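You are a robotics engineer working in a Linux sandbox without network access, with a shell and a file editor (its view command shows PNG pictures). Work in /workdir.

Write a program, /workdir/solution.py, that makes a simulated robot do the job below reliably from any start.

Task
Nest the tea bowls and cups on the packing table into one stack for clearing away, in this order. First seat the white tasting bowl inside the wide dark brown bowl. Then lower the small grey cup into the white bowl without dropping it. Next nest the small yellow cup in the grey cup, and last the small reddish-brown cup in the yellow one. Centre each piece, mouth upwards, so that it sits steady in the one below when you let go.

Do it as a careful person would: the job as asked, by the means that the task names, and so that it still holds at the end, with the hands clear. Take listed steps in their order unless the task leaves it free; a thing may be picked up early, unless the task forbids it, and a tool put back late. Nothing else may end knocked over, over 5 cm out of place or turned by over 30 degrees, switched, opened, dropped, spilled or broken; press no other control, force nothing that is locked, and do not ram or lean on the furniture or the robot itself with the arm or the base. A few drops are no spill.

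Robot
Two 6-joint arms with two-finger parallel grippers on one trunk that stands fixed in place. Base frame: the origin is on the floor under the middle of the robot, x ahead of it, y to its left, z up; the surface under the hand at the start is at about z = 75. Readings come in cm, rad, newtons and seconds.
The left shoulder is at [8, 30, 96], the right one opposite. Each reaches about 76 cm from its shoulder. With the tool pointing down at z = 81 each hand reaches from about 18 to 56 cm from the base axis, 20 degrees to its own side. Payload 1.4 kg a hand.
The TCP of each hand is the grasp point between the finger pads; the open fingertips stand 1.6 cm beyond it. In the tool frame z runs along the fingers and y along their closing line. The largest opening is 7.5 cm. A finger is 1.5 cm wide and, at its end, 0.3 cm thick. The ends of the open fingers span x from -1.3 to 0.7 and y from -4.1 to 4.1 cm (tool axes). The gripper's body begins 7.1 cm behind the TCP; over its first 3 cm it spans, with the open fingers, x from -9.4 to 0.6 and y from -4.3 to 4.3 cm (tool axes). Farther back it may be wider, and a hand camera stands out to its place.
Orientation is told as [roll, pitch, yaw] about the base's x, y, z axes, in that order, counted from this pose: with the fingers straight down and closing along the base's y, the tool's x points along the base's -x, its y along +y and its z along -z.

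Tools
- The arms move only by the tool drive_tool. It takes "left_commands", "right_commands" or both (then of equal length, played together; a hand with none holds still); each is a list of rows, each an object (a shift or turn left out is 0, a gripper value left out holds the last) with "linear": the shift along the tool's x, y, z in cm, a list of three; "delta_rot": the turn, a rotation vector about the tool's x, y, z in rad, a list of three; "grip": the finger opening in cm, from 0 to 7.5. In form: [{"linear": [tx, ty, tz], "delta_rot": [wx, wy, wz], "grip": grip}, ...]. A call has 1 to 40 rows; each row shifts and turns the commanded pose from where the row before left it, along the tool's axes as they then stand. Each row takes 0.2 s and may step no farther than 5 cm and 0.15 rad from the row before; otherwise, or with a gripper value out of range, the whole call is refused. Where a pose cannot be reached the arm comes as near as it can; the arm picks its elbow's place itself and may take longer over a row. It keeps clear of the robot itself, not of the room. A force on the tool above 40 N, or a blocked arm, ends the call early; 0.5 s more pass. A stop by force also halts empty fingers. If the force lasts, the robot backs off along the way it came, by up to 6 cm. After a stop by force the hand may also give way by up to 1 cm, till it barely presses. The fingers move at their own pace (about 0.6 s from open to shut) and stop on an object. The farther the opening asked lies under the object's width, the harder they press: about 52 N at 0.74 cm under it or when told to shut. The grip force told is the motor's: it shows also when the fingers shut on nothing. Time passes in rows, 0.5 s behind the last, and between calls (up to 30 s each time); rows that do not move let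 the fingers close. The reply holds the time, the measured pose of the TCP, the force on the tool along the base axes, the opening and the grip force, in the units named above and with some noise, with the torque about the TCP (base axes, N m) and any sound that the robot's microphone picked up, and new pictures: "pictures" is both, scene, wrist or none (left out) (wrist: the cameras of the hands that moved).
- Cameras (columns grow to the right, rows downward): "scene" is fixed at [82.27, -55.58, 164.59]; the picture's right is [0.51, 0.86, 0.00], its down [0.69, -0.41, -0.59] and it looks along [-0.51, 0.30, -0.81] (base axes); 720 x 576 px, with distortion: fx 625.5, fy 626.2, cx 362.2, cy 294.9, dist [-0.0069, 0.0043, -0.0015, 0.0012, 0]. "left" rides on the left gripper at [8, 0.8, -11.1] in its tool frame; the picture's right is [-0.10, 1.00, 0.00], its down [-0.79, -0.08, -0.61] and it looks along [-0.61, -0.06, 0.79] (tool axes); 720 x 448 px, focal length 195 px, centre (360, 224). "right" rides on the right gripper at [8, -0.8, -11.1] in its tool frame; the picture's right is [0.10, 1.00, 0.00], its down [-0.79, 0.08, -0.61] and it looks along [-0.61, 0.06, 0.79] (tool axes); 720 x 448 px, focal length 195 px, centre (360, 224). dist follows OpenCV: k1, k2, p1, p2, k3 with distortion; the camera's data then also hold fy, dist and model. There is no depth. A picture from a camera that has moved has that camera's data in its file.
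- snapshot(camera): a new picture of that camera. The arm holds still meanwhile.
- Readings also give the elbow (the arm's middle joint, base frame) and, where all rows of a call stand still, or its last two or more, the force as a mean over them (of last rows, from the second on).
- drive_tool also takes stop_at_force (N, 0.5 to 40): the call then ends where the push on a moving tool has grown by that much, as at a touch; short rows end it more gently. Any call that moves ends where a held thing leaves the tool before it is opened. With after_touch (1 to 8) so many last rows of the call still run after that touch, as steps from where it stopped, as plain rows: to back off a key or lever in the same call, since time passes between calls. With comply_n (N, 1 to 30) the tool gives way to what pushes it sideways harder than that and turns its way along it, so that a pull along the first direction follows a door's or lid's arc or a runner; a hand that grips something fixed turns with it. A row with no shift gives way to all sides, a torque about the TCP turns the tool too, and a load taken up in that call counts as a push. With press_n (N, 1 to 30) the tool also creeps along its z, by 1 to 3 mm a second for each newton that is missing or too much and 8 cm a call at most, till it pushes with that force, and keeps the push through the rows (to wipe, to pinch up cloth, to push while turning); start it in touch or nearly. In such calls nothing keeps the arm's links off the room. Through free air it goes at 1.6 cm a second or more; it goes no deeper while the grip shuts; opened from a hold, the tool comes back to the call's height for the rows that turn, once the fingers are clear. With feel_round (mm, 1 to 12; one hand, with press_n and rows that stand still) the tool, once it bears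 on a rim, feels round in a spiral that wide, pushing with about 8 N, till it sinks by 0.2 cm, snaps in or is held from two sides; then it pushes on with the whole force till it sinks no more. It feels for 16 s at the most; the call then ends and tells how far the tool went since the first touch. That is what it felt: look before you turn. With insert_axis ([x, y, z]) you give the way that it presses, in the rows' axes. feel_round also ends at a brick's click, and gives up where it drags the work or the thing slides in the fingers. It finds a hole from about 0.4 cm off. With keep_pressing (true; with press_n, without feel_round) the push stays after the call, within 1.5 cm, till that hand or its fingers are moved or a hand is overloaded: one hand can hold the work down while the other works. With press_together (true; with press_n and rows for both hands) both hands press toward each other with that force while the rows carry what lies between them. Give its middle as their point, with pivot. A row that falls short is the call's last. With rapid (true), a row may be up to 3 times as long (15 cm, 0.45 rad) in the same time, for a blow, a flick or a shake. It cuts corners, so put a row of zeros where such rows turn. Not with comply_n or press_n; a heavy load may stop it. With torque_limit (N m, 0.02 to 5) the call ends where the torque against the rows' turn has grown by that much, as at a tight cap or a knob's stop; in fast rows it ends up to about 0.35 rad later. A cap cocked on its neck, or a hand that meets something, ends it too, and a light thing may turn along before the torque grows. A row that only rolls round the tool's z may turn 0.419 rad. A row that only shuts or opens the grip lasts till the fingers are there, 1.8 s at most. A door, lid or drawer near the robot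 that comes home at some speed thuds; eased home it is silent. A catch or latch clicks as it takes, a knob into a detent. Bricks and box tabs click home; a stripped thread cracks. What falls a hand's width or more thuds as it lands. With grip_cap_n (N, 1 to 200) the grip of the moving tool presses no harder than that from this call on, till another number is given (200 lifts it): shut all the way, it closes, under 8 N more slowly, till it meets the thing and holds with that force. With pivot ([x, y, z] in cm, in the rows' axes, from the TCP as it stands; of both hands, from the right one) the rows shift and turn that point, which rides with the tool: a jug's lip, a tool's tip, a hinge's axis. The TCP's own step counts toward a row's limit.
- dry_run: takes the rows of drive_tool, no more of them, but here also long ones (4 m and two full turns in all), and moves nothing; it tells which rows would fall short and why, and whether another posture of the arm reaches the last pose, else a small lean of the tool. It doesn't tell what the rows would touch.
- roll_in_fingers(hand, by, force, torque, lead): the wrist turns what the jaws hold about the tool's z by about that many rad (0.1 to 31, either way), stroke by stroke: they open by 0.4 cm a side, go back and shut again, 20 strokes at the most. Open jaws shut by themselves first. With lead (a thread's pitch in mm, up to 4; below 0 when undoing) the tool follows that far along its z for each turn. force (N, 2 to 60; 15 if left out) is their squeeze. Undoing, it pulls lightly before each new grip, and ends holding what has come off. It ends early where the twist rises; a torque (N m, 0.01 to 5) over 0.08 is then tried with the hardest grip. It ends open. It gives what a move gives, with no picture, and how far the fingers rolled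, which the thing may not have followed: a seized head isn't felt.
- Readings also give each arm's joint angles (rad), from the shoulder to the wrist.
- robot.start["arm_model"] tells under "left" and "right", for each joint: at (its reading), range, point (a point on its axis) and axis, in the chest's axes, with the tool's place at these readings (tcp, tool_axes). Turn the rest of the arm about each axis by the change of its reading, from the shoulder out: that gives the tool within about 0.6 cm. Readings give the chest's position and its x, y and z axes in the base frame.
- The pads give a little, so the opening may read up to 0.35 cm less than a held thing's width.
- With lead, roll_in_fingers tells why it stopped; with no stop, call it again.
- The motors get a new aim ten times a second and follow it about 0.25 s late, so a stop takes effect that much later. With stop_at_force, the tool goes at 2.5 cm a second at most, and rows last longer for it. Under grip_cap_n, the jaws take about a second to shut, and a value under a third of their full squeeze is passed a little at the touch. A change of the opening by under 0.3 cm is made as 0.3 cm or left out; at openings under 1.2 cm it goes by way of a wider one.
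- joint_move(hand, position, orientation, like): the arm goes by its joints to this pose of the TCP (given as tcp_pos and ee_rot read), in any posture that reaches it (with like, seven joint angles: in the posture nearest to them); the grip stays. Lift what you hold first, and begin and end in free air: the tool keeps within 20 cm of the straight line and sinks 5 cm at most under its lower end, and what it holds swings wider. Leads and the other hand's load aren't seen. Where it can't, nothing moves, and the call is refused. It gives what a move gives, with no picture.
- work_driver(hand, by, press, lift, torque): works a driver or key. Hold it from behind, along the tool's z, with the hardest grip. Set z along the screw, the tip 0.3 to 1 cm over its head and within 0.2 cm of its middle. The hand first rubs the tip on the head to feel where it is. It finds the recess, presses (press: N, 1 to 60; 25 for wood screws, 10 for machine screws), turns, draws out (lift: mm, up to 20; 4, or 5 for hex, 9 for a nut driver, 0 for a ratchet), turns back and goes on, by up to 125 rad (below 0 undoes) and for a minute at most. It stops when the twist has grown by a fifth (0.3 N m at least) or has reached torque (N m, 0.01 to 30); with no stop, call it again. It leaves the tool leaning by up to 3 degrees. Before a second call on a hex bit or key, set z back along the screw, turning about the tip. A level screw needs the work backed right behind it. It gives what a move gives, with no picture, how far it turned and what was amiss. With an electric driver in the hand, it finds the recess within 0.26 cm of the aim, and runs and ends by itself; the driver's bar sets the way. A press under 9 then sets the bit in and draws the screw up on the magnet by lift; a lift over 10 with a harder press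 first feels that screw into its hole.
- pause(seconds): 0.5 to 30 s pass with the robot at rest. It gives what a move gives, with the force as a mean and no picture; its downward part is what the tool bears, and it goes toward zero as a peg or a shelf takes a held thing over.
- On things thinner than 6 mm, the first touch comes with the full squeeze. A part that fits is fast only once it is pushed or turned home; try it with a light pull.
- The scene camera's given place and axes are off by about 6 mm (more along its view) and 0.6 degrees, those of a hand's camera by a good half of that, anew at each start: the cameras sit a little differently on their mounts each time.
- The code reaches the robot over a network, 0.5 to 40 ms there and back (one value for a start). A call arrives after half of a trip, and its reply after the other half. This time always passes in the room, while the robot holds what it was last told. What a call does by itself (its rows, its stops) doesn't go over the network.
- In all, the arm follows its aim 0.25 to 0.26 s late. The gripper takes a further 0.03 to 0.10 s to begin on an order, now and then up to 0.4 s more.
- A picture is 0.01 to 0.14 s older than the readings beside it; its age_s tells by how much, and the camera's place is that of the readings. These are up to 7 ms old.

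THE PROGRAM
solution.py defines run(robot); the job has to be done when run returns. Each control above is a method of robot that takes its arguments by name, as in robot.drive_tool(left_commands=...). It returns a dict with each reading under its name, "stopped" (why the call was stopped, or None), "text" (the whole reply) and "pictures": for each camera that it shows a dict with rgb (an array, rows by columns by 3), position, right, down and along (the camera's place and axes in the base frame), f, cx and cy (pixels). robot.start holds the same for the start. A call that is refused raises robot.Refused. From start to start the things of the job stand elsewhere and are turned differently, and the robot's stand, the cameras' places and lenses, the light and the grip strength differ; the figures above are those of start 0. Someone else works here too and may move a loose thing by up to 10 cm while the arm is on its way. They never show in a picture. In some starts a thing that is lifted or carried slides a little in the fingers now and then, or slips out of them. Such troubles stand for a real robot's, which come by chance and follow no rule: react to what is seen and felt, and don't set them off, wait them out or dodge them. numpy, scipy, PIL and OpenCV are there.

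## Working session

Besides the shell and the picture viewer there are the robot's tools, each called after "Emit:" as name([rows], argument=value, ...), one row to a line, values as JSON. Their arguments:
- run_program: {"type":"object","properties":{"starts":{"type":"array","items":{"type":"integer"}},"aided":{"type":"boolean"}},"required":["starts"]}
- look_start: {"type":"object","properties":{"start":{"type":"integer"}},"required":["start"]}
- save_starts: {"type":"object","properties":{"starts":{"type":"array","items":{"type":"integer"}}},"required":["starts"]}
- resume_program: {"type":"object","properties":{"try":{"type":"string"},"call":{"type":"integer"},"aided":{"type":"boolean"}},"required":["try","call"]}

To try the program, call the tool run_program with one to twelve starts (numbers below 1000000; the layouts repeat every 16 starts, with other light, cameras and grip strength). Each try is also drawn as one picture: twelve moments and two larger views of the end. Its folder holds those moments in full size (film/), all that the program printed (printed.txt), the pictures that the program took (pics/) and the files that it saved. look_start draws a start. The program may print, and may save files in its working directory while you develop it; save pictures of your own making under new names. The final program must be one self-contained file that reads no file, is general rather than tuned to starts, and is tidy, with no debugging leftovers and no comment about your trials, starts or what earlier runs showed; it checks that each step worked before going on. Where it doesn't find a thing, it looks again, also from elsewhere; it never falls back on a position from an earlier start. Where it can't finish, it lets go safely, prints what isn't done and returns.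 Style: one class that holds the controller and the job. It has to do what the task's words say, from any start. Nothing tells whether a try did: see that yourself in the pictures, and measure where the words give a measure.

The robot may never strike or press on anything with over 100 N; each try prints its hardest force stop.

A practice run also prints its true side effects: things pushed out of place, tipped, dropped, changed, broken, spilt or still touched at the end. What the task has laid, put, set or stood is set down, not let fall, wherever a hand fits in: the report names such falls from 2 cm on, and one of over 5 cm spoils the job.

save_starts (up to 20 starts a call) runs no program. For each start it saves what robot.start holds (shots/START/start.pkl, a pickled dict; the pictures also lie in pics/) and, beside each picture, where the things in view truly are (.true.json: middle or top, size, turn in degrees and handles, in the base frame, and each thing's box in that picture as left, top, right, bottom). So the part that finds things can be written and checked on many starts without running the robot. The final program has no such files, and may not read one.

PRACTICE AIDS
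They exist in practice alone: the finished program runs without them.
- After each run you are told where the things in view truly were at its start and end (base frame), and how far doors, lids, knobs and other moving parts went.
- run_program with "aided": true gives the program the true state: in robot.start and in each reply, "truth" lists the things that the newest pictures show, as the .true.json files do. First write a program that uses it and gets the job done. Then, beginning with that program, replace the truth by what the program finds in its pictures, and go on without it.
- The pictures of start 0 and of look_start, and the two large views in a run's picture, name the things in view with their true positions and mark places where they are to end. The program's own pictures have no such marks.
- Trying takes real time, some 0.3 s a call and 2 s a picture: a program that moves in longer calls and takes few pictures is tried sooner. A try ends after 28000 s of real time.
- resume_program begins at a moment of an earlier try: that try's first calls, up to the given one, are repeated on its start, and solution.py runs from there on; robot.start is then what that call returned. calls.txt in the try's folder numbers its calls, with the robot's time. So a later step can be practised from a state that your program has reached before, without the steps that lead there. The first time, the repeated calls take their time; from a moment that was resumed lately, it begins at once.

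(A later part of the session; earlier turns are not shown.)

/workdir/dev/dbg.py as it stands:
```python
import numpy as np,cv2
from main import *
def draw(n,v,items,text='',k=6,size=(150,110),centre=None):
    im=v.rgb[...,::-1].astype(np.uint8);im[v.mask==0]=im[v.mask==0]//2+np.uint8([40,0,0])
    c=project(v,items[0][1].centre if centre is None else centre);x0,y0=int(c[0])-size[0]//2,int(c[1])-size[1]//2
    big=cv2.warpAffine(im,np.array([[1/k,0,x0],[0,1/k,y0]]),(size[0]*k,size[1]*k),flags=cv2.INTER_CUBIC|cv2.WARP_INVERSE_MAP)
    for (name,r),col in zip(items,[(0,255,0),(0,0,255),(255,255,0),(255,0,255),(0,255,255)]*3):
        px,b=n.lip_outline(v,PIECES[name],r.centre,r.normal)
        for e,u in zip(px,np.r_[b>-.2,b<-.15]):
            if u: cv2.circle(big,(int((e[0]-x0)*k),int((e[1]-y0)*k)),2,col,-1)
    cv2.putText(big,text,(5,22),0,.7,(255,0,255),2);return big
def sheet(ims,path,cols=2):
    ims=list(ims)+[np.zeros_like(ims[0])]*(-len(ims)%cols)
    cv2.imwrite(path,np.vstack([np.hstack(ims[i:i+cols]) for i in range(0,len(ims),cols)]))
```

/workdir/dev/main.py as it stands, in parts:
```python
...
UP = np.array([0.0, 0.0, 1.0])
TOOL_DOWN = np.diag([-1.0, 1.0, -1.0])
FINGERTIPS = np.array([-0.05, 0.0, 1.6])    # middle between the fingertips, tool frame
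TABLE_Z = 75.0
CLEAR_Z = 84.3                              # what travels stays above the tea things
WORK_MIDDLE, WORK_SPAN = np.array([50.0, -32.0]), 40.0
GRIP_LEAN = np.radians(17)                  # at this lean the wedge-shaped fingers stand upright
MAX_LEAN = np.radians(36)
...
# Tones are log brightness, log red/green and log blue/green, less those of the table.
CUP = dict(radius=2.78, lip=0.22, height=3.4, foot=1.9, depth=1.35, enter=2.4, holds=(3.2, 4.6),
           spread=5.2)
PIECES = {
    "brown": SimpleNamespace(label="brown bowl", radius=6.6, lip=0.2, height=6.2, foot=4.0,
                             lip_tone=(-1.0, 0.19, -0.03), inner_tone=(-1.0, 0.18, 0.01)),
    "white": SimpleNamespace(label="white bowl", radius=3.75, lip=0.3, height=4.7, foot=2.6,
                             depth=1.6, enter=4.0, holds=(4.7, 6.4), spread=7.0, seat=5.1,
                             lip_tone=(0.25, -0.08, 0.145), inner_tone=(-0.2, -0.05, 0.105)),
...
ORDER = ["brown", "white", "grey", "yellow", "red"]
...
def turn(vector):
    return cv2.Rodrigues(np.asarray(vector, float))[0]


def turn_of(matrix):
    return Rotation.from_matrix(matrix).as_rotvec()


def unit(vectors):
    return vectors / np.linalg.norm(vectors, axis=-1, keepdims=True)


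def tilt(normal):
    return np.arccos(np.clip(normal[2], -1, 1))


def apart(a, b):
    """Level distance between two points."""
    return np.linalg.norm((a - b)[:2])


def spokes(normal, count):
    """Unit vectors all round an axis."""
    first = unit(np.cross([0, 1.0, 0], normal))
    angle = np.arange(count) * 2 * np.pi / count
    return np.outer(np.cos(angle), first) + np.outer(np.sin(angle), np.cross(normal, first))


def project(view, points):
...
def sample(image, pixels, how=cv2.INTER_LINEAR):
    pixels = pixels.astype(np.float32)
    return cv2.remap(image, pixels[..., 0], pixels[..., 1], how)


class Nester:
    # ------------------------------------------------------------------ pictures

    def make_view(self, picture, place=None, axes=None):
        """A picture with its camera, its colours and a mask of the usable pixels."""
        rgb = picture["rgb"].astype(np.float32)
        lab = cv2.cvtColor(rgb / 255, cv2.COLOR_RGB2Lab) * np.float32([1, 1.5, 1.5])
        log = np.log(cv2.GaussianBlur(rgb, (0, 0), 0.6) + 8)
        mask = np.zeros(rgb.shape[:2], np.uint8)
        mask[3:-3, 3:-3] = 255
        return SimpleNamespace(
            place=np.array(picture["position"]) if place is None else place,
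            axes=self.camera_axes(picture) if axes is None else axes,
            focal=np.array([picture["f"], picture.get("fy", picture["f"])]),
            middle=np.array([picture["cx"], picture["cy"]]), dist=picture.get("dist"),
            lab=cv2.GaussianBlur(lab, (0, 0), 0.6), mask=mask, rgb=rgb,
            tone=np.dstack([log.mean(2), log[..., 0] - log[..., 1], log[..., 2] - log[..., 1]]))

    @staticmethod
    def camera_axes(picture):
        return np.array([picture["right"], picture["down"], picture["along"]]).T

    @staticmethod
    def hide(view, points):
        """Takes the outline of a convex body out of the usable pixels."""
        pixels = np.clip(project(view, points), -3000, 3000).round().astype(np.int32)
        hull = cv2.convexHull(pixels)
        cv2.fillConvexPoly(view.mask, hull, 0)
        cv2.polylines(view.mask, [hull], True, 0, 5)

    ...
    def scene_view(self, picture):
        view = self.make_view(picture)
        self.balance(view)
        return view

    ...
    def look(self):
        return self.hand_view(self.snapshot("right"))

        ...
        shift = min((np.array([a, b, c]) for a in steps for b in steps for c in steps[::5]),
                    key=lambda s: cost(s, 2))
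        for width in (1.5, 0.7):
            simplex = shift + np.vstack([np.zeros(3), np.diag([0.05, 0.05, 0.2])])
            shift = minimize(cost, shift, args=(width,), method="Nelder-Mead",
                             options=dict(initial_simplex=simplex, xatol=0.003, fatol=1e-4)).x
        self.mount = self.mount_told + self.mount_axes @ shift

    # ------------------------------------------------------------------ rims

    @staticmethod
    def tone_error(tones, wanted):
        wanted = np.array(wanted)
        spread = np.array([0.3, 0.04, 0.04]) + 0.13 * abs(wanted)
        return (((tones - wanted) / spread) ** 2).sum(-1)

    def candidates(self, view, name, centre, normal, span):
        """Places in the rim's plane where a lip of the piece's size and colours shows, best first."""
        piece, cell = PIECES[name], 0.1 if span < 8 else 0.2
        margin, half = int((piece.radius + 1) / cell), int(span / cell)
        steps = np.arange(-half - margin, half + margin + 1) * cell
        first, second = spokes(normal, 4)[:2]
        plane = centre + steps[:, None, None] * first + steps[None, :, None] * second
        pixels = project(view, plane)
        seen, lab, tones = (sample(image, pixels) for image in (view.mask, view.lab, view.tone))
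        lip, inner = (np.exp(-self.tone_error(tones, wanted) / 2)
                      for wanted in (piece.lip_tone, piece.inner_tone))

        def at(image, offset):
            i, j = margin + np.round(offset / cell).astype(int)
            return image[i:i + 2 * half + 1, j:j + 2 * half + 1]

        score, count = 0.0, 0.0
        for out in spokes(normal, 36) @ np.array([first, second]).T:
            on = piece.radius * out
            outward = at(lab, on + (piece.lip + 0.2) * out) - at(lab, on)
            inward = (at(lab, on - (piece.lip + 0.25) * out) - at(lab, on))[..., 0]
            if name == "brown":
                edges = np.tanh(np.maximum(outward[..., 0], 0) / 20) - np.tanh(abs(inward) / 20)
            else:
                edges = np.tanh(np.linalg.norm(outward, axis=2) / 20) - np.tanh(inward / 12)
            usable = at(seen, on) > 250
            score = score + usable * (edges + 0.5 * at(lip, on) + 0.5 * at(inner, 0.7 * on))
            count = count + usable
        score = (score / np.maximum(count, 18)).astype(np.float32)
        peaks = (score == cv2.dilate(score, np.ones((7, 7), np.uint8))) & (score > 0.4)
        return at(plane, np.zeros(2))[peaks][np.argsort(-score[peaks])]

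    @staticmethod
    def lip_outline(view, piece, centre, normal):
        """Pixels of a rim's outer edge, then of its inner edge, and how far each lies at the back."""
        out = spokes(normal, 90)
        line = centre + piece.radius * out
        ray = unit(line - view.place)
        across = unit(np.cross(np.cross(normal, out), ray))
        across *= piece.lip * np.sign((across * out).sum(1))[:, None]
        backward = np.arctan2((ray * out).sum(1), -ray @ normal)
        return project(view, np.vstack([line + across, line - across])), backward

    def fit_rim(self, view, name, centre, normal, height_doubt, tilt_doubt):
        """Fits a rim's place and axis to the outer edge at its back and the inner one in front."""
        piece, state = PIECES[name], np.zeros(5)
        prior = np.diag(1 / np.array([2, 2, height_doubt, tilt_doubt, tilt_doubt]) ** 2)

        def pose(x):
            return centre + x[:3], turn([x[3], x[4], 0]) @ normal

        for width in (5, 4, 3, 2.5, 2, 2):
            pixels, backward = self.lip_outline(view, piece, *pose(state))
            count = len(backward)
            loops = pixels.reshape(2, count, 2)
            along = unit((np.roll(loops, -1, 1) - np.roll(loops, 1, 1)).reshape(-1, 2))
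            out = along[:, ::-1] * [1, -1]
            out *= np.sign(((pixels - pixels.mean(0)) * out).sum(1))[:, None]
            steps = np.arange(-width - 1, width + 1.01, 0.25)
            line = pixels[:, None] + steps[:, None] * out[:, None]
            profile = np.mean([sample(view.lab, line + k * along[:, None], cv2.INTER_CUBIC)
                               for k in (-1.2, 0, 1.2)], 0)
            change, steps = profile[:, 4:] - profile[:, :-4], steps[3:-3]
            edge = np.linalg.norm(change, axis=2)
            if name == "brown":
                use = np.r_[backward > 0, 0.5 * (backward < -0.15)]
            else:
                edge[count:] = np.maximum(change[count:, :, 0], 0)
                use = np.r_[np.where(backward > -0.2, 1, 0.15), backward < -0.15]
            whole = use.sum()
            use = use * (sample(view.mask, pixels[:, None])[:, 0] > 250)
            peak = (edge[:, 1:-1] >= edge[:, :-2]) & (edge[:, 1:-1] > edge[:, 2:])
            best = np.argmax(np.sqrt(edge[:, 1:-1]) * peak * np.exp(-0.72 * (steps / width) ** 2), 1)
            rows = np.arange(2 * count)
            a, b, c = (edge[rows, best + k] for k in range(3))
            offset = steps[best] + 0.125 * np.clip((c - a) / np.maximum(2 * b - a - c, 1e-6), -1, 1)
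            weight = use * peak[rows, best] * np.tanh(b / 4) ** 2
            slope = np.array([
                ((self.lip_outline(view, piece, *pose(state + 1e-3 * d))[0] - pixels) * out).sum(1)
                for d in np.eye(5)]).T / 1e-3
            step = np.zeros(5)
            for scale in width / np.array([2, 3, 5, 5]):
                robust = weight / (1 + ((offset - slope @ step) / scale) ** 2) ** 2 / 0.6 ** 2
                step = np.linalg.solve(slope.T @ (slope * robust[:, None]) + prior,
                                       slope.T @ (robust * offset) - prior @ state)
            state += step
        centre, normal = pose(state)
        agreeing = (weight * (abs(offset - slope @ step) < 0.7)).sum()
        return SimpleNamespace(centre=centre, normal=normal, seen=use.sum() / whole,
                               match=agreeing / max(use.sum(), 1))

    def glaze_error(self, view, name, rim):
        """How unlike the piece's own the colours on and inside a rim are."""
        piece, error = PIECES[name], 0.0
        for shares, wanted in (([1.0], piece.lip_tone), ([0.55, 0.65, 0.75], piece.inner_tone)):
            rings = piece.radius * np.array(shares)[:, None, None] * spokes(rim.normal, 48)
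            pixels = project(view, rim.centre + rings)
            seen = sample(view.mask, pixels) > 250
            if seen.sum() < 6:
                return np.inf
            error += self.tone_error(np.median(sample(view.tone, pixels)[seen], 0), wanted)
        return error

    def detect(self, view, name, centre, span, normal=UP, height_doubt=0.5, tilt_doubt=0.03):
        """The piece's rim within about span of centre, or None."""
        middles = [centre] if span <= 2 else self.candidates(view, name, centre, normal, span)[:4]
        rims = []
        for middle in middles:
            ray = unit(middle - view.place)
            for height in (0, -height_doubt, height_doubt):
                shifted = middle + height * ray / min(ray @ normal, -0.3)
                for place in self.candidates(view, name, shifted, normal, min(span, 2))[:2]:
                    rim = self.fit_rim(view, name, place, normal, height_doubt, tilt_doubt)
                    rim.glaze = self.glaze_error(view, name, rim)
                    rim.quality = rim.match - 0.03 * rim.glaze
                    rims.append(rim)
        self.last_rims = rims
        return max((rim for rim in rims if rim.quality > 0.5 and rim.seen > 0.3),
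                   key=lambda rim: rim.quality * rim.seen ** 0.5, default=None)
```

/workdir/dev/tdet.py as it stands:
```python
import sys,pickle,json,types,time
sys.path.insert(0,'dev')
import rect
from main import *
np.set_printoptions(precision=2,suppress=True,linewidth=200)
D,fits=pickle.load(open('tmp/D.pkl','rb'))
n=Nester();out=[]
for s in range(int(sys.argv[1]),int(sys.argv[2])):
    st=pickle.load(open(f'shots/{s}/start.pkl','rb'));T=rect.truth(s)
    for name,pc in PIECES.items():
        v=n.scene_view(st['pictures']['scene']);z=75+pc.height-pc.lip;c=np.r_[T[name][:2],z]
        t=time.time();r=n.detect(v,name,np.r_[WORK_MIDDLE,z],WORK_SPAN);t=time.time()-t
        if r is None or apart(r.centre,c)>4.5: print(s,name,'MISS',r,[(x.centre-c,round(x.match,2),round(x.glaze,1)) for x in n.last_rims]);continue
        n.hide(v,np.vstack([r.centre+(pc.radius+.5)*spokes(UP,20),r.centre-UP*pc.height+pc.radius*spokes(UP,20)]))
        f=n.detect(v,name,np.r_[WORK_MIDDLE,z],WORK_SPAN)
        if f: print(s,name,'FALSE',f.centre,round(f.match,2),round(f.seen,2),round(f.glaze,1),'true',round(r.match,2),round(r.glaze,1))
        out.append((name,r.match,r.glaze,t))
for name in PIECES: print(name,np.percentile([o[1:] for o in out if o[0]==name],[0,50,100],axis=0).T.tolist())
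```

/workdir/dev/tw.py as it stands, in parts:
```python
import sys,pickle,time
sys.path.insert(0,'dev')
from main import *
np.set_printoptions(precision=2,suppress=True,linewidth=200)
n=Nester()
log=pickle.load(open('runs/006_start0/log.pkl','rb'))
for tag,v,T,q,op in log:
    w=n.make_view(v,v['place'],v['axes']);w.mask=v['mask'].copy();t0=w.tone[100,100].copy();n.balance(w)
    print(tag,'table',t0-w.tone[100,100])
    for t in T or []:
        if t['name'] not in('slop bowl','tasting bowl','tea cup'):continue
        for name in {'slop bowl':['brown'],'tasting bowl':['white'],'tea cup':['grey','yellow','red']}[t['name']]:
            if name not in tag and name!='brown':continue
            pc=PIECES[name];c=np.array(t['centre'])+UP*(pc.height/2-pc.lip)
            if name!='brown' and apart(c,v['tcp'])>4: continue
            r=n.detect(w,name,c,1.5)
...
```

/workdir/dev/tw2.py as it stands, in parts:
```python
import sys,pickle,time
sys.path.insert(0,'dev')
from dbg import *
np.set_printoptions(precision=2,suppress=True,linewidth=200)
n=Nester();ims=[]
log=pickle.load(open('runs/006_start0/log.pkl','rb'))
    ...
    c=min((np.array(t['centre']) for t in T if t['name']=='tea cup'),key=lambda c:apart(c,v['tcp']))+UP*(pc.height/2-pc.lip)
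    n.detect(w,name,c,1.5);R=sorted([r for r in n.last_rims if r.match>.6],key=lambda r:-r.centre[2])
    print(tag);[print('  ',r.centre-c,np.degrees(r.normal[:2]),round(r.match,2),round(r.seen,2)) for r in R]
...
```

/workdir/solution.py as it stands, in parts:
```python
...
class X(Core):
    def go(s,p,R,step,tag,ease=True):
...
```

View /workdir/tmp/a.png

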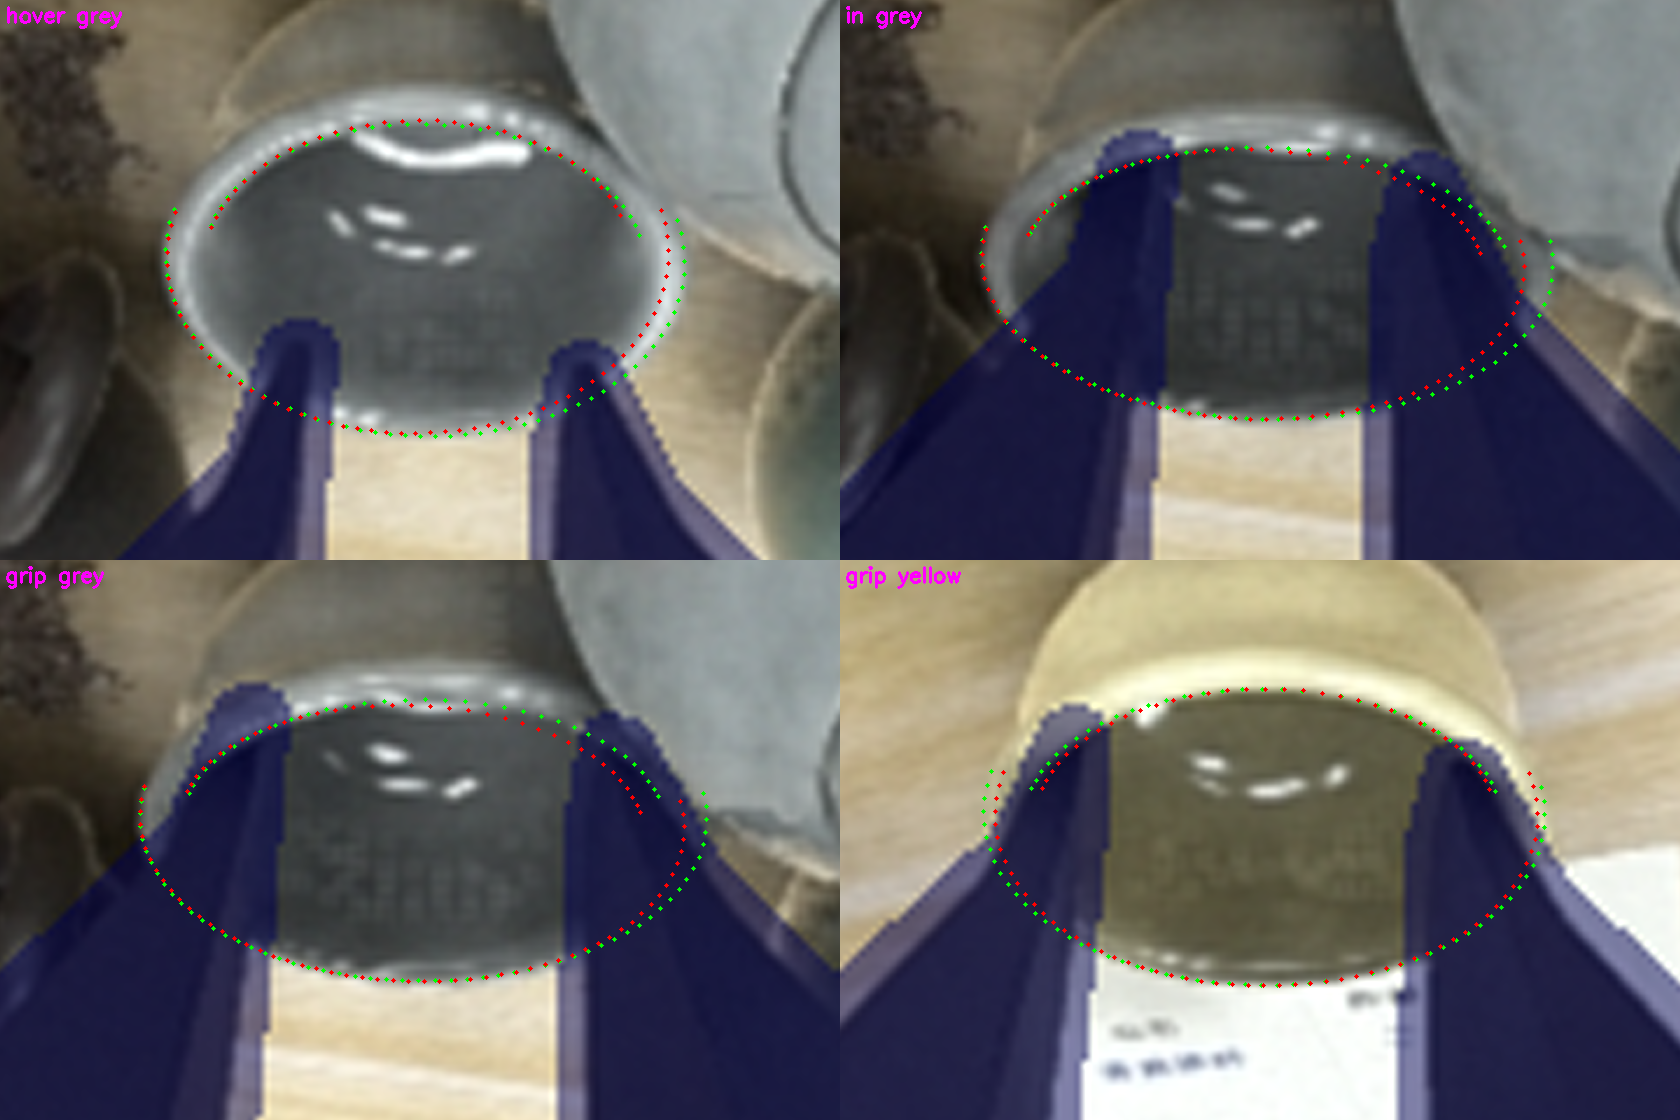

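```bash
cd /workdir; python3 - <<'EOF'
s=open('dev/main.py').read()
head=s[:s.index("    # ------------------------------------------------------------------ rims")]
head=head.replace('''class Nester:
''','''class Nester:
    def __init__(self, robot):
        self.robot = robot
        model, chest = robot.start["arm_model"]["right"], np.array(robot.start["chest position"])
        self.model_joints, self.joint_ranges = np.array(model["at"]), np.array(model["range"])
        self.joint_points, self.joint_axes = model["point"] + chest, np.array(model["axis"])
        self.model_tcp = model["tcp"] + chest
        self.model_tool = Rotation.from_matrix(np.array(model["tool_axes"]).T).as_matrix()
        self.read(robot.start)
        self.aim = self.tcp, self.tool
        picture = robot.start["pictures"]["right"]
        self.mount_axes = self.tool.T @ self.camera_axes(picture)
        self.mount = self.mount_told = self.tool.T @ (picture["position"] - self.tcp)
        self.sag, self.sag_doubt = np.zeros(3), 0.08
        self.rims = {}      # where each piece was last seen
        self.load = None    # the held piece: its name, and its rim's centre and normal in the tool
        self.nested = ORDER[:1]

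''')
head=head.replace('''def apart(a, b):''','''def align(source, target):
    """The smallest turn that takes one unit vector into another."""
    axis = np.cross(source, target)
    size = np.linalg.norm(axis)
    return turn(axis * np.arctan2(size, source @ target) / max(size, 1e-9))


def apart(a, b):''')
head=head.replace("enter=2.4","enter=2.2").replace("enter=4.0","enter=3.8")
rest='''    # ------------------------------------------------------------------ rims

    @staticmethod
    def tone_error(tones, wanted):
        wanted = np.array(wanted)
        spread = np.array([0.3, 0.04, 0.04]) + 0.13 * abs(wanted)
        return (((tones - wanted) / spread) ** 2).sum(-1)

    @staticmethod
    def lip_rings(piece):
        """Radii just inside the lip, on it and just outside it."""
        return piece.radius + np.array([-piece.lip - 0.25, 0, piece.lip + 0.2])

    @staticmethod
    def lip_contrast(name, inside, on, outside):
        """A pale lip stands out on both sides; the dark bowl's does so only from its background."""
        inward, outward = (on - inside)[..., 0], outside - on
        if name == "brown":
            return np.tanh(np.maximum(outward[..., 0], 0) / 20) - np.tanh(abs(inward) / 20)
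        return np.tanh(np.linalg.norm(outward, axis=-1) / 20) + np.tanh(inward / 12)

    def candidates(self, view, name, centre, normal, span):
        """Places in the rim's plane where a lip of the piece's size and colours shows, best first."""
        piece, cell = PIECES[name], 0.1 if span < 8 else 0.2
        margin, half = int((piece.radius + 1) / cell), int(span / cell)
        steps = np.arange(-half - margin, half + margin + 1) * cell
        first, second = spokes(normal, 4)[:2]
        plane = centre + steps[:, None, None] * first + steps[None, :, None] * second
        pixels = project(view, plane)
        seen, lab, tones = (sample(image, pixels) for image in (view.mask, view.lab, view.tone))
        lip, inner = (np.exp(-self.tone_error(tones, wanted) / 2)
                      for wanted in (piece.lip_tone, piece.inner_tone))

        def at(image, offset):
            i, j = margin + np.round(offset / cell).astype(int)
            return image[i:i + 2 * half + 1, j:j + 2 * half + 1]

        score, count = 0.0, 0.0
        for out in spokes(normal, 36) @ np.array([first, second]).T:
            on = piece.radius * out
            contrast = self.lip_contrast(name, *(at(lab, r * out) for r in self.lip_rings(piece)))
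            usable = at(seen, on) > 250
            score = score + usable * (contrast + 0.5 * at(lip, on) + 0.5 * at(inner, 0.7 * on))
            count = count + usable
        score = (score / np.maximum(count, 18)).astype(np.float32)
        peaks = (score == cv2.dilate(score, np.ones((7, 7), np.uint8))) & (score > 0.4)
        return at(plane, np.zeros(2))[peaks][np.argsort(-score[peaks])]

    @staticmethod
    def lip_outline(view, piece, centre, normal):
        """Pixels of a rim's outer edge, then of its inner edge, and how far each lies at the back."""
        out = spokes(normal, 90)
        line = centre + piece.radius * out
        ray = unit(line - view.place)
        across = unit(np.cross(np.cross(normal, out), ray))
        across *= piece.lip * np.sign((across * out).sum(1))[:, None]
        backward = np.arctan2((ray * out).sum(1), -ray @ normal)
        return project(view, np.vstack([line + across, line - across])), backward

    def fit_rim(self, view, name, guess, centre, normal, doubt):
        """Fits a rim, from a guess on, to its outer edge at the back and its inner one in front.

        centre and normal are what is expected; doubt is how far it may differ from them
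        (sideways, in height, in tilt).
        """
        piece, state = PIECES[name], np.r_[guess - centre, 0, 0]
        prior = np.diag(1 / np.array(doubt)[[0, 0, 1, 2, 2]] ** 2)

        def pose(x):
            return centre + x[:3], turn([x[3], x[4], 0]) @ normal

        for width in (5, 4, 3, 2.5, 2, 2):
            pixels, backward = self.lip_outline(view, piece, *pose(state))
            count = len(backward)
            loops = pixels.reshape(2, count, 2)
            along = unit((np.roll(loops, -1, 1) - np.roll(loops, 1, 1)).reshape(-1, 2) + 1e-9)
            out = along[:, ::-1] * [1, -1]
            out *= np.sign(((pixels - pixels.mean(0)) * out).sum(1))[:, None]
            steps = np.arange(-width - 1, width + 1.01, 0.25)
            line = pixels[:, None] + steps[:, None] * out[:, None]
            profile = np.mean([sample(view.lab, line + k * along[:, None], cv2.INTER_CUBIC)
                               for k in (-1.2, 0, 1.2)], 0)
            change, steps = profile[:, 4:] - profile[:, :-4], steps[3:-3]
            edge = np.linalg.norm(change, axis=2)
            if name == "brown":
                use = np.r_[backward > 0, 0.5 * (backward < -0.15)]
            else:
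                edge[count:] = np.maximum(change[count:, :, 0], 0)
                use = np.r_[np.where(backward > -0.2, 1, 0.15), backward < -0.15]
            whole = max(use.sum(), 1)
            use = use * (sample(view.mask, pixels[:, None])[:, 0] > 250)
            peak = (edge[:, 1:-1] >= edge[:, :-2]) & (edge[:, 1:-1] > edge[:, 2:])
            best = np.argmax(np.sqrt(edge[:, 1:-1]) * peak * np.exp(-0.72 * (steps / width) ** 2), 1)
            rows = np.arange(2 * count)
            a, b, c = (edge[rows, best + k] for k in range(3))
            offset = steps[best] + 0.125 * np.clip((c - a) / np.maximum(2 * b - a - c, 1e-6), -1, 1)
            weight = use * peak[rows, best] * np.tanh(b / 4) ** 2
            slope = np.array([
                ((self.lip_outline(view, piece, *pose(state + 1e-3 * d))[0] - pixels) * out).sum(1)
                for d in np.eye(5)]).T / 1e-3
            step = np.zeros(5)
            for scale in width / np.array([2, 3, 5, 5]):
                robust = weight / (1 + ((offset - slope @ step) / scale) ** 2) ** 2
                step = np.linalg.solve(slope.T @ (slope * robust[:, None]) + prior,
                                       slope.T @ (robust * offset) - prior @ state)
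            state += step
        agreeing = (weight * (abs(offset - slope @ step) < 0.7)).sum()
        found, axis = pose(state)
        return SimpleNamespace(centre=found, normal=axis, seen=use.sum() / whole,
                               match=agreeing / max(use.sum(), 1), surprise=state @ prior @ state)

    def rate(self, view, name, rim):
        """Adds to a fitted rim how sure it is the piece's, and its rank among other fits."""
        piece = PIECES[name]
        radii = np.r_[self.lip_rings(piece), piece.radius * np.array([0.55, 0.65, 0.75])]
        pixels = project(view, rim.centre + radii[:, None, None] * spokes(rim.normal, 72))
        seen, tones = sample(view.mask, pixels) > 250, sample(view.tone, pixels)
        rim.quality = rim.rank = 0.0
        if rim.seen > 0.25 and seen[1].sum() > 8 and seen[3:].sum() > 8:
            glaze = (self.tone_error(np.median(tones[1][seen[1]], 0), piece.lip_tone)
                     + self.tone_error(np.median(tones[3:][seen[3:]], 0), piece.inner_tone))
            contrast = self.lip_contrast(name, *sample(view.lab, pixels[:3]))[seen[1]].mean()
            rim.quality = rim.match - 0.03 * glaze
            rim.rank = (rim.quality + 0.5 * contrast) * rim.seen ** 0.3 - 0.01 * rim.surprise
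        return rim

    def detect(self, view, name, centre, doubt, normal=UP):
        """The piece's rim near where it is expected, or None."""
        span, height_doubt = max(doubt[0], 0.5), doubt[1]
        middles = [centre] if span <= 2 else self.candidates(view, name, centre, normal, span)[:4]
        guesses = [centre] if span <= 2 else []
        for middle in middles:
            ray = unit(middle - view.place)
            for height in (0, -height_doubt, height_doubt):
                shifted = middle + height * ray / min(ray @ normal, -0.3)
                guesses += list(self.candidates(view, name, shifted, normal, min(span, 2))[:2])
        rims = [self.rate(view, name, self.fit_rim(view, name, guess, centre, normal, doubt))
                for guess in guesses]
        self.last_rims = rims
        return max((rim for rim in rims if rim.quality > 0.5), key=lambda rim: rim.rank, default=None)

    # ------------------------------------------------------------------ arm

    def read(self, reply):
        self.tcp = np.array(reply["right_tcp_pos"])
        self.tool = Rotation.from_euler("xyz", reply["right_ee_rot"]).as_matrix() @ TOOL_DOWN
        self.joints = np.array(reply["right_joint angles"])
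        self.opening = reply["right_opening"]

    def heading(self, point):
        """The turn about the vertical that takes the arm's plane through a point."""
        x, y = (point - self.joint_points[0])[:2]
        return turn(UP * np.arctan2(y, x))

    def sag_at(self, tcp):
        """The turn from the tool as it reads to the tool as it truly hangs."""
        return turn(self.heading(tcp) @ self.sag)

    def in_room(self, point):
        """Where a point of the tool frame now is."""
        return self.tcp + self.sag_at(self.tcp) @ self.tool @ point

    def forward(self, joints):
        """The TCP, the tool's axes and the Jacobian (turns weighted by a 20 cm lever)."""
        rotation, shift, lines = np.eye(3), np.zeros(3), []
        for axis, point, angle in zip(self.joint_axes, self.joint_points, joints - self.model_joints):
            lines.append((rotation @ axis, rotation @ point + shift))
            step = turn(axis * angle)
            shift, rotation = shift + rotation @ (point - step @ point), rotation @ step
        tcp = rotation @ self.model_tcp + shift
        axes, points = np.array(lines).transpose(1, 0, 2)
        return tcp, rotation @ self.model_tool, np.vstack([np.cross(axes, tcp - points).T, 20 * axes.T])

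    def reaches(self, tcp, tool):
        """Whether the arm gets to a pose with its elbow still bent and its joints off their stops."""
        low, high = (self.joint_ranges + [0.05, -0.05]).T
        low[2] = high[2] = self.model_joints[2]
        low[3] = 0.45
        joints = self.joints
        for _ in range(40):
            place, axes, jacobian = self.forward(joints)
            error = np.r_[tcp - place, 20 * turn_of(tool @ axes.T)]
            if np.linalg.norm(error) < 0.01:
                return True
            step = np.linalg.solve(jacobian.T @ jacobian + 0.2 * np.eye(7), jacobian.T @ error)
            joints = np.clip(joints + step / max(1, abs(step).max() / 0.4), low, high)
        return False

    def carried(self):
        """The point and the axis that are steered, in the tool frame: the load's or the fingers'."""
        if self.load:
            return self.load.centre, self.load.normal
        return FINGERTIPS, np.array([-np.sin(GRIP_LEAN), 0, -np.cos(GRIP_LEAN)])

    def pose_for(self, target, direction=UP):
        """The pose that puts what is steered on a target, leaning outward if reach asks for it."""
        point, axis = self.carried()
        heading = self.heading(target)
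        wanted = align(heading @ TOOL_DOWN @ axis, direction) @ heading @ TOOL_DOWN
        for lean in np.arange(0, MAX_LEAN, 0.015):
            tool = turn(-lean * heading[:, 1]) @ wanted
            tcp = target - tool @ point
            pose = tcp, self.sag_at(tcp).T @ tool
            if self.reaches(*pose) and tilt(-tool[:, 2]) < MAX_LEAN + tilt(direction):
                return pose
        raise RuntimeError("the place is out of the arm's reach")

    def drive(self, tcp, tool, pace, grip=None):
        """Takes the aim straight to a pose at up to pace cm a row, gently at both ends."""
        start, axes = self.aim
        shift, twist = tcp - start, turn_of(axes.T @ tool)
        length = max(np.linalg.norm(shift), np.linalg.norm(twist) * pace / 0.1, 1e-6)
        count = 1
        while True:
            ramp = np.minimum(0.5 * 2.0 ** np.arange(count), 0.15 * 2.5 ** np.arange(count)[::-1])
            shares = np.minimum(ramp, pace)
            if shares.sum() >= length:
                break
            count += 1
        shares /= shares.sum()
        rows = [{"linear": ((axes @ turn(twist * done)).T @ shift * share).tolist(),
                 "delta_rot": (twist * share).tolist()}
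                for share, done in zip(shares, np.cumsum(shares) - shares)]
        if grip is not None:
            rows[0]["grip"] = grip
        for first in range(0, count, 40):
            reply = self.robot.drive_tool(right_commands=rows[first:first + 40])
            self.read(reply)
            if reply["stopped"] or any("out of reach" in key for key in reply):
                self.aim = self.tcp, self.tool
                return False
        self.aim = tcp, tool
        return True

    def set_grip(self, opening):
        self.read(self.robot.drive_tool(right_commands=[{"grip": opening}]))

    def lower(self, target, direction=UP, pace=1.0):
        """Goes down to a target; the aim keeps its lead over the soft joints, so it gets there."""
        tcp, tool = self.pose_for(target, direction)
        return self.drive(tcp + self.aim[0] - self.tcp, tool @ self.tool.T @ self.aim[1], pace)

    def travel_height(self):
        """The height of what is steered at which it clears the things on the table."""
        return CLEAR_Z + (PIECES[self.load.name].height if self.load else 1.5)

    def rise(self):
        point = self.in_room(self.carried()[0])
        if point[2] > self.travel_height() - 0.8:
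            return True
        return self.drive(*self.pose_for(np.r_[point[:2], self.travel_height()]), 1.2)

    def travel(self, place, grip=None):
        """Goes up, then across to above a place."""
        pose = self.pose_for(np.r_[place[:2], self.travel_height()])
        return self.rise() and self.drive(*pose, 2.0 if self.load else 3.0, grip)

    # ------------------------------------------------------------------ finding the pieces

    @staticmethod
    def rim_height(name):
        """The height of a piece's rim when it stands on the table."""
        return TABLE_Z + PIECES[name].height - PIECES[name].lip

    def sweep(self, view, name):
        """Looks for a piece all over the table in one view and notes where it is."""
        heights = [self.rims[name].centre[2]] if name in self.rims else []
        if not heights or (name not in self.nested and abs(heights[0] - self.rim_height(name)) > 0.6):
            heights.append(self.rim_height(name))
        for height in heights:
            rim = self.detect(view, name, np.r_[WORK_MIDDLE, height], (WORK_SPAN, 0.5, 0.04))
            if rim:
                self.rims[name] = SimpleNamespace(centre=np.r_[rim.centre[:2], height], normal=UP)
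                return True
        return False

    def search(self, name):
        """Looks for a piece with both cameras, from here and then from other places."""
        for offset in (None, (-6, -14), (-6, 14), (4, 0), (-12, 0)):
            if offset:
                self.travel(np.r_[WORK_MIDDLE + offset, 0])
            view = self.look()
            if self.load:
                self.hide_load(view)
            if self.sweep(view, name) or self.sweep(self.scene_view(self.snapshot("scene")), name):
                return
        raise RuntimeError(f"the {PIECES[name].label} is not to be seen")

    def measure(self, view, name, span, height_doubt):
        """Measures a piece near where it was last seen; one on the table also shows the arm's sag."""
        last = self.rims[name]
        level = last.normal[2] == 1 and abs(last.centre[2] - self.rim_height(name)) < 0.7
        level = level and name not in self.nested[1:]
        doubt = span, height_doubt, self.sag_doubt if level else 0.03
        rim = self.detect(view, name, last.centre, doubt, last.normal)
        if rim and level:
            righting = align(rim.normal, UP)
            self.sag = self.sag + self.heading(view.tcp).T @ turn_of(righting)
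            self.sag_doubt = max(self.sag_doubt / 4, 0.012)
            rim.centre, rim.normal = view.tcp + righting @ (rim.centre - view.tcp), UP
        if rim:
            self.rims[name] = rim
        return rim

    def hide_load(self, view):
        piece = PIECES[self.load.name]
        outer = piece.radius + piece.lip
        profile = [(outer, piece.lip), (outer, -piece.lip), (0.9 * outer, -0.45 * piece.height),
                   (0.72 * outer, -0.75 * piece.height), (piece.foot, piece.lip - piece.height)]
        body = np.vstack([self.load.centre + radius * spokes(self.load.normal, 24)
                          + height * self.load.normal for radius, height in profile])
        self.hide(view, view.tcp + body @ view.tool.T)

    def holding(self):
        """Whether the spread fingers still bear on a wall; the load is forgotten if not."""
        if self.load:
            narrow, wide = PIECES[self.load.name].holds
            if not narrow < self.opening < wide:
                self.rims[self.load.name] = SimpleNamespace(
                    centre=np.r_[self.in_room(self.load.centre)[:2], self.rim_height(self.load.name)],
                    normal=UP)
                self.load = None
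        return self.load is not None

    def look_past_load(self):
        """A view for the piece beneath, after measuring in it how the load sits on the fingers."""
        view, load = self.look(), self.load
        depth = (load.centre - FINGERTIPS) @ load.normal
        expected = view.tcp + view.tool @ (FINGERTIPS + depth * load.normal)
        rim = self.detect(view, load.name, expected, (0.12, 0.4, 0.08), view.tool @ load.normal)
        if rim:
            load.centre, load.normal = view.tool.T @ (rim.centre - view.tcp), view.tool.T @ rim.normal
        self.hide_load(view)
        return view

    # ------------------------------------------------------------------ the job

    def prepare(self):
        """Finds the pieces and calibrates the hand camera on the way to the first of them."""
        pictures = self.robot.start["pictures"]
        scene = self.scene_view(pictures["scene"])
        for name in ORDER:
            self.sweep(scene, name)
        first = self.rims[ORDER[1]].centre if ORDER[1] in self.rims else np.r_[WORK_MIDDLE, 0]
        shots = [pictures["right"]]
        self.drive(*self.pose_for(np.r_[(first + self.tcp)[:2] / 2, CLEAR_Z + 8]), 3.0)
        shots.append(self.snapshot("right"))
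        self.travel(first)
        self.calibrate(shots + [self.snapshot("right")])

    def pick(self, name):
        """One try at taking a piece from inside and lifting it."""
        piece = PIECES[name]
        if name not in self.rims:
            self.search(name)
        self.travel(self.rims[name].centre, piece.enter)
        view = self.look()
        rim = self.measure(view, name, 5.0, 0.5)
        if not rim:
            self.sweep(view, name) or self.search(name)
            return False
        if apart(rim.centre, self.in_room(FINGERTIPS)) > 1.5:
            self.travel(rim.centre)
        if not self.lower(rim.centre + rim.normal * (piece.lip + 1.2), rim.normal, 1.5):
            return False
        rim = self.measure(self.look(), name, 1.0, 0.2)
        if not rim or apart(rim.centre, self.in_room(FINGERTIPS)) > 1.5:
            return False
        inside = rim.centre + rim.normal * (piece.lip - piece.depth)
        if not self.lower(inside, rim.normal, 0.6):
            return False
        for _ in range(2):
            error = inside - self.in_room(FINGERTIPS)
            if np.linalg.norm(error) > 0.25:
                self.lower(inside, rim.normal, 0.3)
        if np.linalg.norm(inside - self.in_room(FINGERTIPS)) > 0.6:
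            return False
        self.set_grip(piece.spread)
        tool = self.sag_at(self.tcp) @ self.tool
        self.load = SimpleNamespace(name=name, centre=tool.T @ (rim.centre - self.tcp),
                                    normal=tool.T @ rim.normal)
        if self.holding():
            self.rise()
        if not self.holding():
            self.set_grip(piece.enter)
        return self.holding()

    def set_down(self, seat):
        """Lowers the load's rim to about seat, then on until the piece is borne from below."""
        if not self.lower(seat + UP * 0.6, pace=0.6):
            return False
        lead = self.tcp[2] - self.aim[0][2]
        while self.holding():
            height = self.in_room(self.load.centre)[2] - seat[2]
            if self.tcp[2] - self.aim[0][2] > max(lead, 0.2) + 0.35 or height < -1.0:
                return True
            if not self.drive(self.aim[0] - UP * 0.3, self.aim[1], 0.2):
                return False
        return False

    def place(self, name, base):
        """One try at lowering the held piece into the one beneath and letting go."""
        piece = PIECES[name]
        if base not in self.rims:
            self.search(base)
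        if not self.travel(self.rims[base].centre) or not self.holding():
            return False
        view = self.look_past_load()
        below = self.measure(view, base, 5.0 if base == "brown" else 2.0, 0.3)
        if not below:
            self.sweep(view, base) or self.search(base)
            return False
        if apart(below.centre, self.in_room(self.load.centre)) > 1.5:
            self.travel(below.centre)
            return False
        hang = piece.height - piece.lip
        for foot in (1.2, -0.8 if piece.seat > 3 else None):
            if foot is None:
                continue
            if not self.lower(below.centre + UP * (hang + foot)) or not self.holding():
                return False
            below = self.measure(self.look_past_load(), base, 1.0, 0.15)
            if not below or apart(below.centre, self.in_room(self.load.centre)) > 1.2:
                return False
        if not self.set_down(below.centre + UP * (hang - piece.seat)):
            return False
        self.let_go()
        return True

    def let_go(self):
        name, centre = self.load.name, self.in_room(self.load.centre)
        self.rims[name] = SimpleNamespace(centre=centre, normal=UP)
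        self.load = None
        self.set_grip(PIECES[name].enter)
        self.drive(self.aim[0] + UP * 3.0, self.aim[1], 0.8)
        self.rise()

    def seated(self, name, base):
        """Whether a piece sits centred, level and at the right depth in the one beneath."""
        piece, below = PIECES[name], self.rims[base]
        rim = self.detect(self.look(), name, self.rims[name].centre, (1.5, 0.4, 0.1))
        if not rim:
            return False
        self.rims[name] = rim
        off, slant = apart(rim.centre, below.centre), np.degrees(tilt(rim.normal))
        proud = rim.centre[2] - below.centre[2] - (piece.height - piece.lip - piece.seat)
        print(f"{piece.label} in {PIECES[base].label}: {off:.1f} cm off centre, "
              f"{proud:+.1f} cm above its seat, tilted {slant:.0f} degrees")
        return off < 0.7 and abs(proud) < 0.6 and slant < 7

    def nest(self, name, base):
        for _ in range(12):
            if not self.holding() and not self.pick(name):
                continue
            if self.place(name, base) and self.seated(name, base):
                self.nested.append(name)
                return
        raise RuntimeError(f"the {PIECES[name].label} could not be seated")

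    def run(self):
        try:
            self.prepare()
            for base, name in zip(ORDER, ORDER[1:]):
                self.nest(name, base)
        except (RuntimeError, self.robot.Refused) as trouble:
            left = ", ".join(PIECES[name].label for name in ORDER if name not in self.nested)
            print(f"Stopped: {trouble}. Not nested: {left}.")
        self.rise()
        self.drive(*self.pose_for(np.r_[WORK_MIDDLE - [15, 0], CLEAR_Z + 12]), 3.0)


def run(robot):
    Nester(robot).run()
'''
open('dev/main.py','w').write(head+rest)
EOF
cat > dev/trace.py <<'EOF'


# ---- DEV TRACE ----
import pickle
np.set_printoptions(precision=2, suppress=True, linewidth=200)
class Traced(Nester):
    def __init__(s, robot):
        s.t=0; s.F=None; s.log=[]; s.truth=None; super().__init__(robot)
    def read(s, r):
        super().read(r); s.t=r['clock']; s.F=np.array(r['right_contact_force'])
        if r.get('stopped'): print('   !!STOPPED', r['stopped'])
        for k in r:
            if 'sound' in k or 'reach' in k or 'heard' in k: print('   !!',k,r[k])
    def snapshot(s, camera):
        r=s.robot.snapshot(camera=camera); s.truth=r.get('truth')
        if s.truth: print('   TRUE',[(t['name'][:5],t['centre'],t['tilt']) for t in s.truth if t['name'] in('slop bowl','tasting bowl','tea cup')])
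        return r['pictures'][camera]
    def drive(s, tcp, tool, pace, grip=None):
        ok=super().drive(tcp,tool,pace,grip)
        print(f'  t={s.t:.1f} pt={s.in_room(s.carried()[0])} lag={s.tcp-s.aim[0]} lean={np.degrees(tilt(-(s.sag_at(s.tcp)@s.tool)[:,2])):.0f} F={s.F} op={s.opening}')
        return ok
    def lower(s, target, *a, **k):
        ok=super().lower(target,*a,**k); print('      err',s.in_room(s.carried()[0])-target); return ok
    def set_grip(s, o, *a, **k):
        super().set_grip(o,*a,**k); print(f'  t={s.t:.1f} grip {o} -> {s.opening} pt={s.in_room(s.carried()[0])}')
    def calibrate(s, p):
        r=super().calibrate(p); print('mount',s.mount-s.mount_told,r); return r
    def detect(s, view, name, centre, doubt, normal=UP):
        rim=super().detect(view,name,centre,doubt,normal)
        if hasattr(view,'tcp') or s.t>0:
            v={k:x for k,x in vars(view).items() if k not in('lab','tone','rgb')}; v['mask']=cv2.imencode('.png',view.mask)[1]
            v['rgb']=cv2.imencode('.png',view.rgb.astype(np.uint8))[1]
            s.log.append((s.t,v,name,centre,doubt,normal,rim and dict(vars(rim)),s.truth))
        if rim:
            h=f' tool={view.tool.T@(rim.centre-view.tcp)}' if hasattr(view,'tcp') and s.load and s.load.name==name else ''
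            print(f'   #{len(s.log)-1} see {name} {rim.centre} d={rim.centre-centre if doubt[0]<9 else ""} n={np.degrees(rim.normal[:2]).round(1)} q={rim.quality:.2f} seen={rim.seen:.2f}{h} sag={np.degrees(s.sag[:2]).round(1)}')
        else: print(f'   #{len(s.log)-1} NONE {name} {centre} {doubt}',[(round(float(r.match),2),round(float(r.quality),2),round(float(r.seen),2)) for r in s.last_rims][:4])
        return rim
    def pick(s, *a): print('PICK',a); return super().pick(*a)
    def place(s, *a): print('PLACE',a); return super().place(*a)
def run(robot):
    s=Traced(robot)
    try: s.run()
    finally: pickle.dump(s.log,open('log.pkl','wb'))
EOF
sed -i 's/n=Nester()/n=Nester.__new__(Nester)/; s/np.r_\[WORK_MIDDLE,z\],WORK_SPAN)/np.r_[WORK_MIDDLE,z],(WORK_SPAN,.5,.04))/; s/\.glaze/.quality/g' dev/tdet.py dev/tw.py dev/tw2.py
sed -i 's/name,c,1.5)/name,c,(1.5,.4,.05))/' dev/tw.py dev/tw2.py
export OMP_NUM_THREADS=1; (python3 dev/tdet.py 0 40 > tmp/o1 & python3 dev/tw.py > tmp/o2; wait); cut -c1-400 tmp/o1; sed 's/np.float64//g' tmp/o2 | grep -v 'NONE\|brown\|table' | cut -c1-150;  cat dev/main.py dev/trace.py > solution.py
```

```text
5 grey FALSE [ 65.84 -57.08  78.18] 0.6 0.48 0.5 true 0.91 0.9
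brown [[0.5764986820855087, 0.7117416054088149, 0.8405529069049018], [0.5461299320844131, 0.6644830401057064, 0.831320630690699], [0.25850892066955566, 0.5372823476791382, 0.9170019626617432]]
white [[0.7566536878207474, 0.896790764840683, 0.9406721004139071], [0.7299704782069684, 0.8832975291075458, 0.9315420777458839], [0.719752311706543, 0.8106187582015991, 1.210106611251831]]
grey [[0.7649304298102523, 0.8896270419111214, 0.9843835576359252], [0.7582141325953097, 0.886611361513014, 0.9791959429407525], [0.6513702869415283, 0.8170716762542725, 1.2204043865203857]]
yellow [[0.5781333384414514, 0.7533835494979669, 0.9764352269667959], [0.5575794178198352, 0.7417182795977684, 0.9541791112394297], [0.6772332191467285, 0.774242639541626, 1.2517280578613281]]
red [[0.8792113551036852, 0.947830364028233, 0.9770701087102659], [0.8688739629719716, 0.9344878543292497, 0.9588985300736258], [0.6690430641174316, 0.7902688980102539, 1.1793811321258545]]
      white [ 0.13  0.63 -0.02] [-0.58 -1.07] m=0.92 seen=1.00 g=0.9
      white [0.04 0.62 0.09] [-0.3 -0.7] m=0.81 seen=0.84 g=0.8
      white [ 0.02  0.57 -0.02] [ 0.05 -0.05] m=0.78 seen=0.74 g=0.7
      white [-0.07  0.64 -0.05] [ 0.19 -0.72] m=0.77 seen=0.61 g=0.7
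      white [0.11 0.65 0.06] [-1.02 -0.77] m=0.86 seen=0.59 g=0.8
      white [0.08 0.44 0.18] [-0.89  0.06] m=0.89 seen=0.61 g=0.8
      white [ 0.03 -0.11  0.07] [-2.94  0.1 ] m=0.84 seen=0.66 g=0.8
      white [-0.06 -0.01  0.06] [-3.43 -0.68] m=0.79 seen=0.68 g=0.7
      white [ 0.21 -0.22  0.06] [-0.26  0.11] m=0.81 seen=0.95 g=0.8
      grey [0.23 0.44 0.12] [-0.95 -0.34] m=0.83 seen=1.00 g=0.8
      grey [0.32 0.4  0.23] [-0.75 -0.24] m=0.81 seen=0.85 g=0.8
      grey [0.3  0.21 0.23] [0.55 0.42] m=0.72 seen=0.55 g=0.6
      grey [0.54 0.23 0.02] [-0.87 -0.03] m=0.76 seen=0.45 g=0.7
      grey [0.13 0.2  0.26] [-0.6   0.89] m=0.84 seen=0.48 g=0.8
      grey [0.31 0.25 0.19] [-1.51  0.83] m=0.83 seen=0.50 g=0.7
      grey [ 0.11 -0.15  0.09] [-0.49 -0.13] m=0.92 seen=0.50 g=0.8
      grey [ 0.1  -0.25  0.16] [-2.05  1.12] m=0.88 seen=0.50 g=0.8
      grey [ 0.24 -0.15  0.16] [-0.2   0.22] m=0.85 seen=1.00 g=0.8
      yellow [ 0.13 -0.55 -0.01] [-0.5  -0.33] m=0.91 seen=1.00 g=0.9
      yellow [ 0.09 -0.57  0.04] [-0.72  0.31] m=0.83 seen=0.84 g=0.8
      yellow [ 0.06 -0.48  0.18] [-0.18  0.25] m=0.81 seen=0.75 g=0.8
      yellow [ 0.19 -0.56  0.08] [ 1.47 -0.29] m=0.82 seen=0.52 g=0.8
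      yellow [ 0.11 -0.58  0.18] [ 2.09 -1.34] m=0.86 seen=0.54 g=0.8
      yellow [ 0.31 -0.54  0.02] [ 2.15 -0.58] m=0.76 seen=0.54 g=0.7
      yellow [ 0.56 -0.31 -0.13] [ 0.46 -1.55] m=0.88 seen=0.53 g=0.8
      yellow [ 0.2  -0.13 -0.12] [ 0.43 -1.06] m=0.78 seen=0.55 g=0.7
      yellow [ 1.15 -0.63  0.57] [-3.05 -0.09] m=0.65 seen=1.00 g=0.5
      yellow [ 0.15 -0.38  0.11] [-1.3  -0.03] m=0.87 seen=0.96 g=0.8
      red [ 0.28 -0.04  0.03] [-1.01  0.47] m=0.97 seen=1.00 g=1.0
      red [ 0.29 -0.17  0.15] [-0.47  0.73] m=0.88 seen=0.85 g=0.9
      red [ 0.28 -0.18  0.15] [-0.35  0.11] m=0.95 seen=0.69 g=0.9
      red [ 0.29 -0.23  0.1 ] [-0.47  1.  ] m=0.96 seen=0.53 g=0.9
      red [ 0.34 -0.14  0.15] [-0.18  1.05] m=0.96 seen=0.52 g=0.9
      red [ 0.3  -0.27  0.13] [-0.94  1.17] m=0.95 seen=0.53 g=0.9
      red [ 0.24 -0.32 -0.  ] [-0.39  1.01] m=0.95 seen=0.53 g=0.9
      red [ 0.14 -0.34 -0.06] [-1.01  1.18] m=0.96 seen=0.54 g=0.9
      red [ 0.22 -0.36  0.09] [-1.46  1.54] m=0.95 seen=0.88 g=0.9
```

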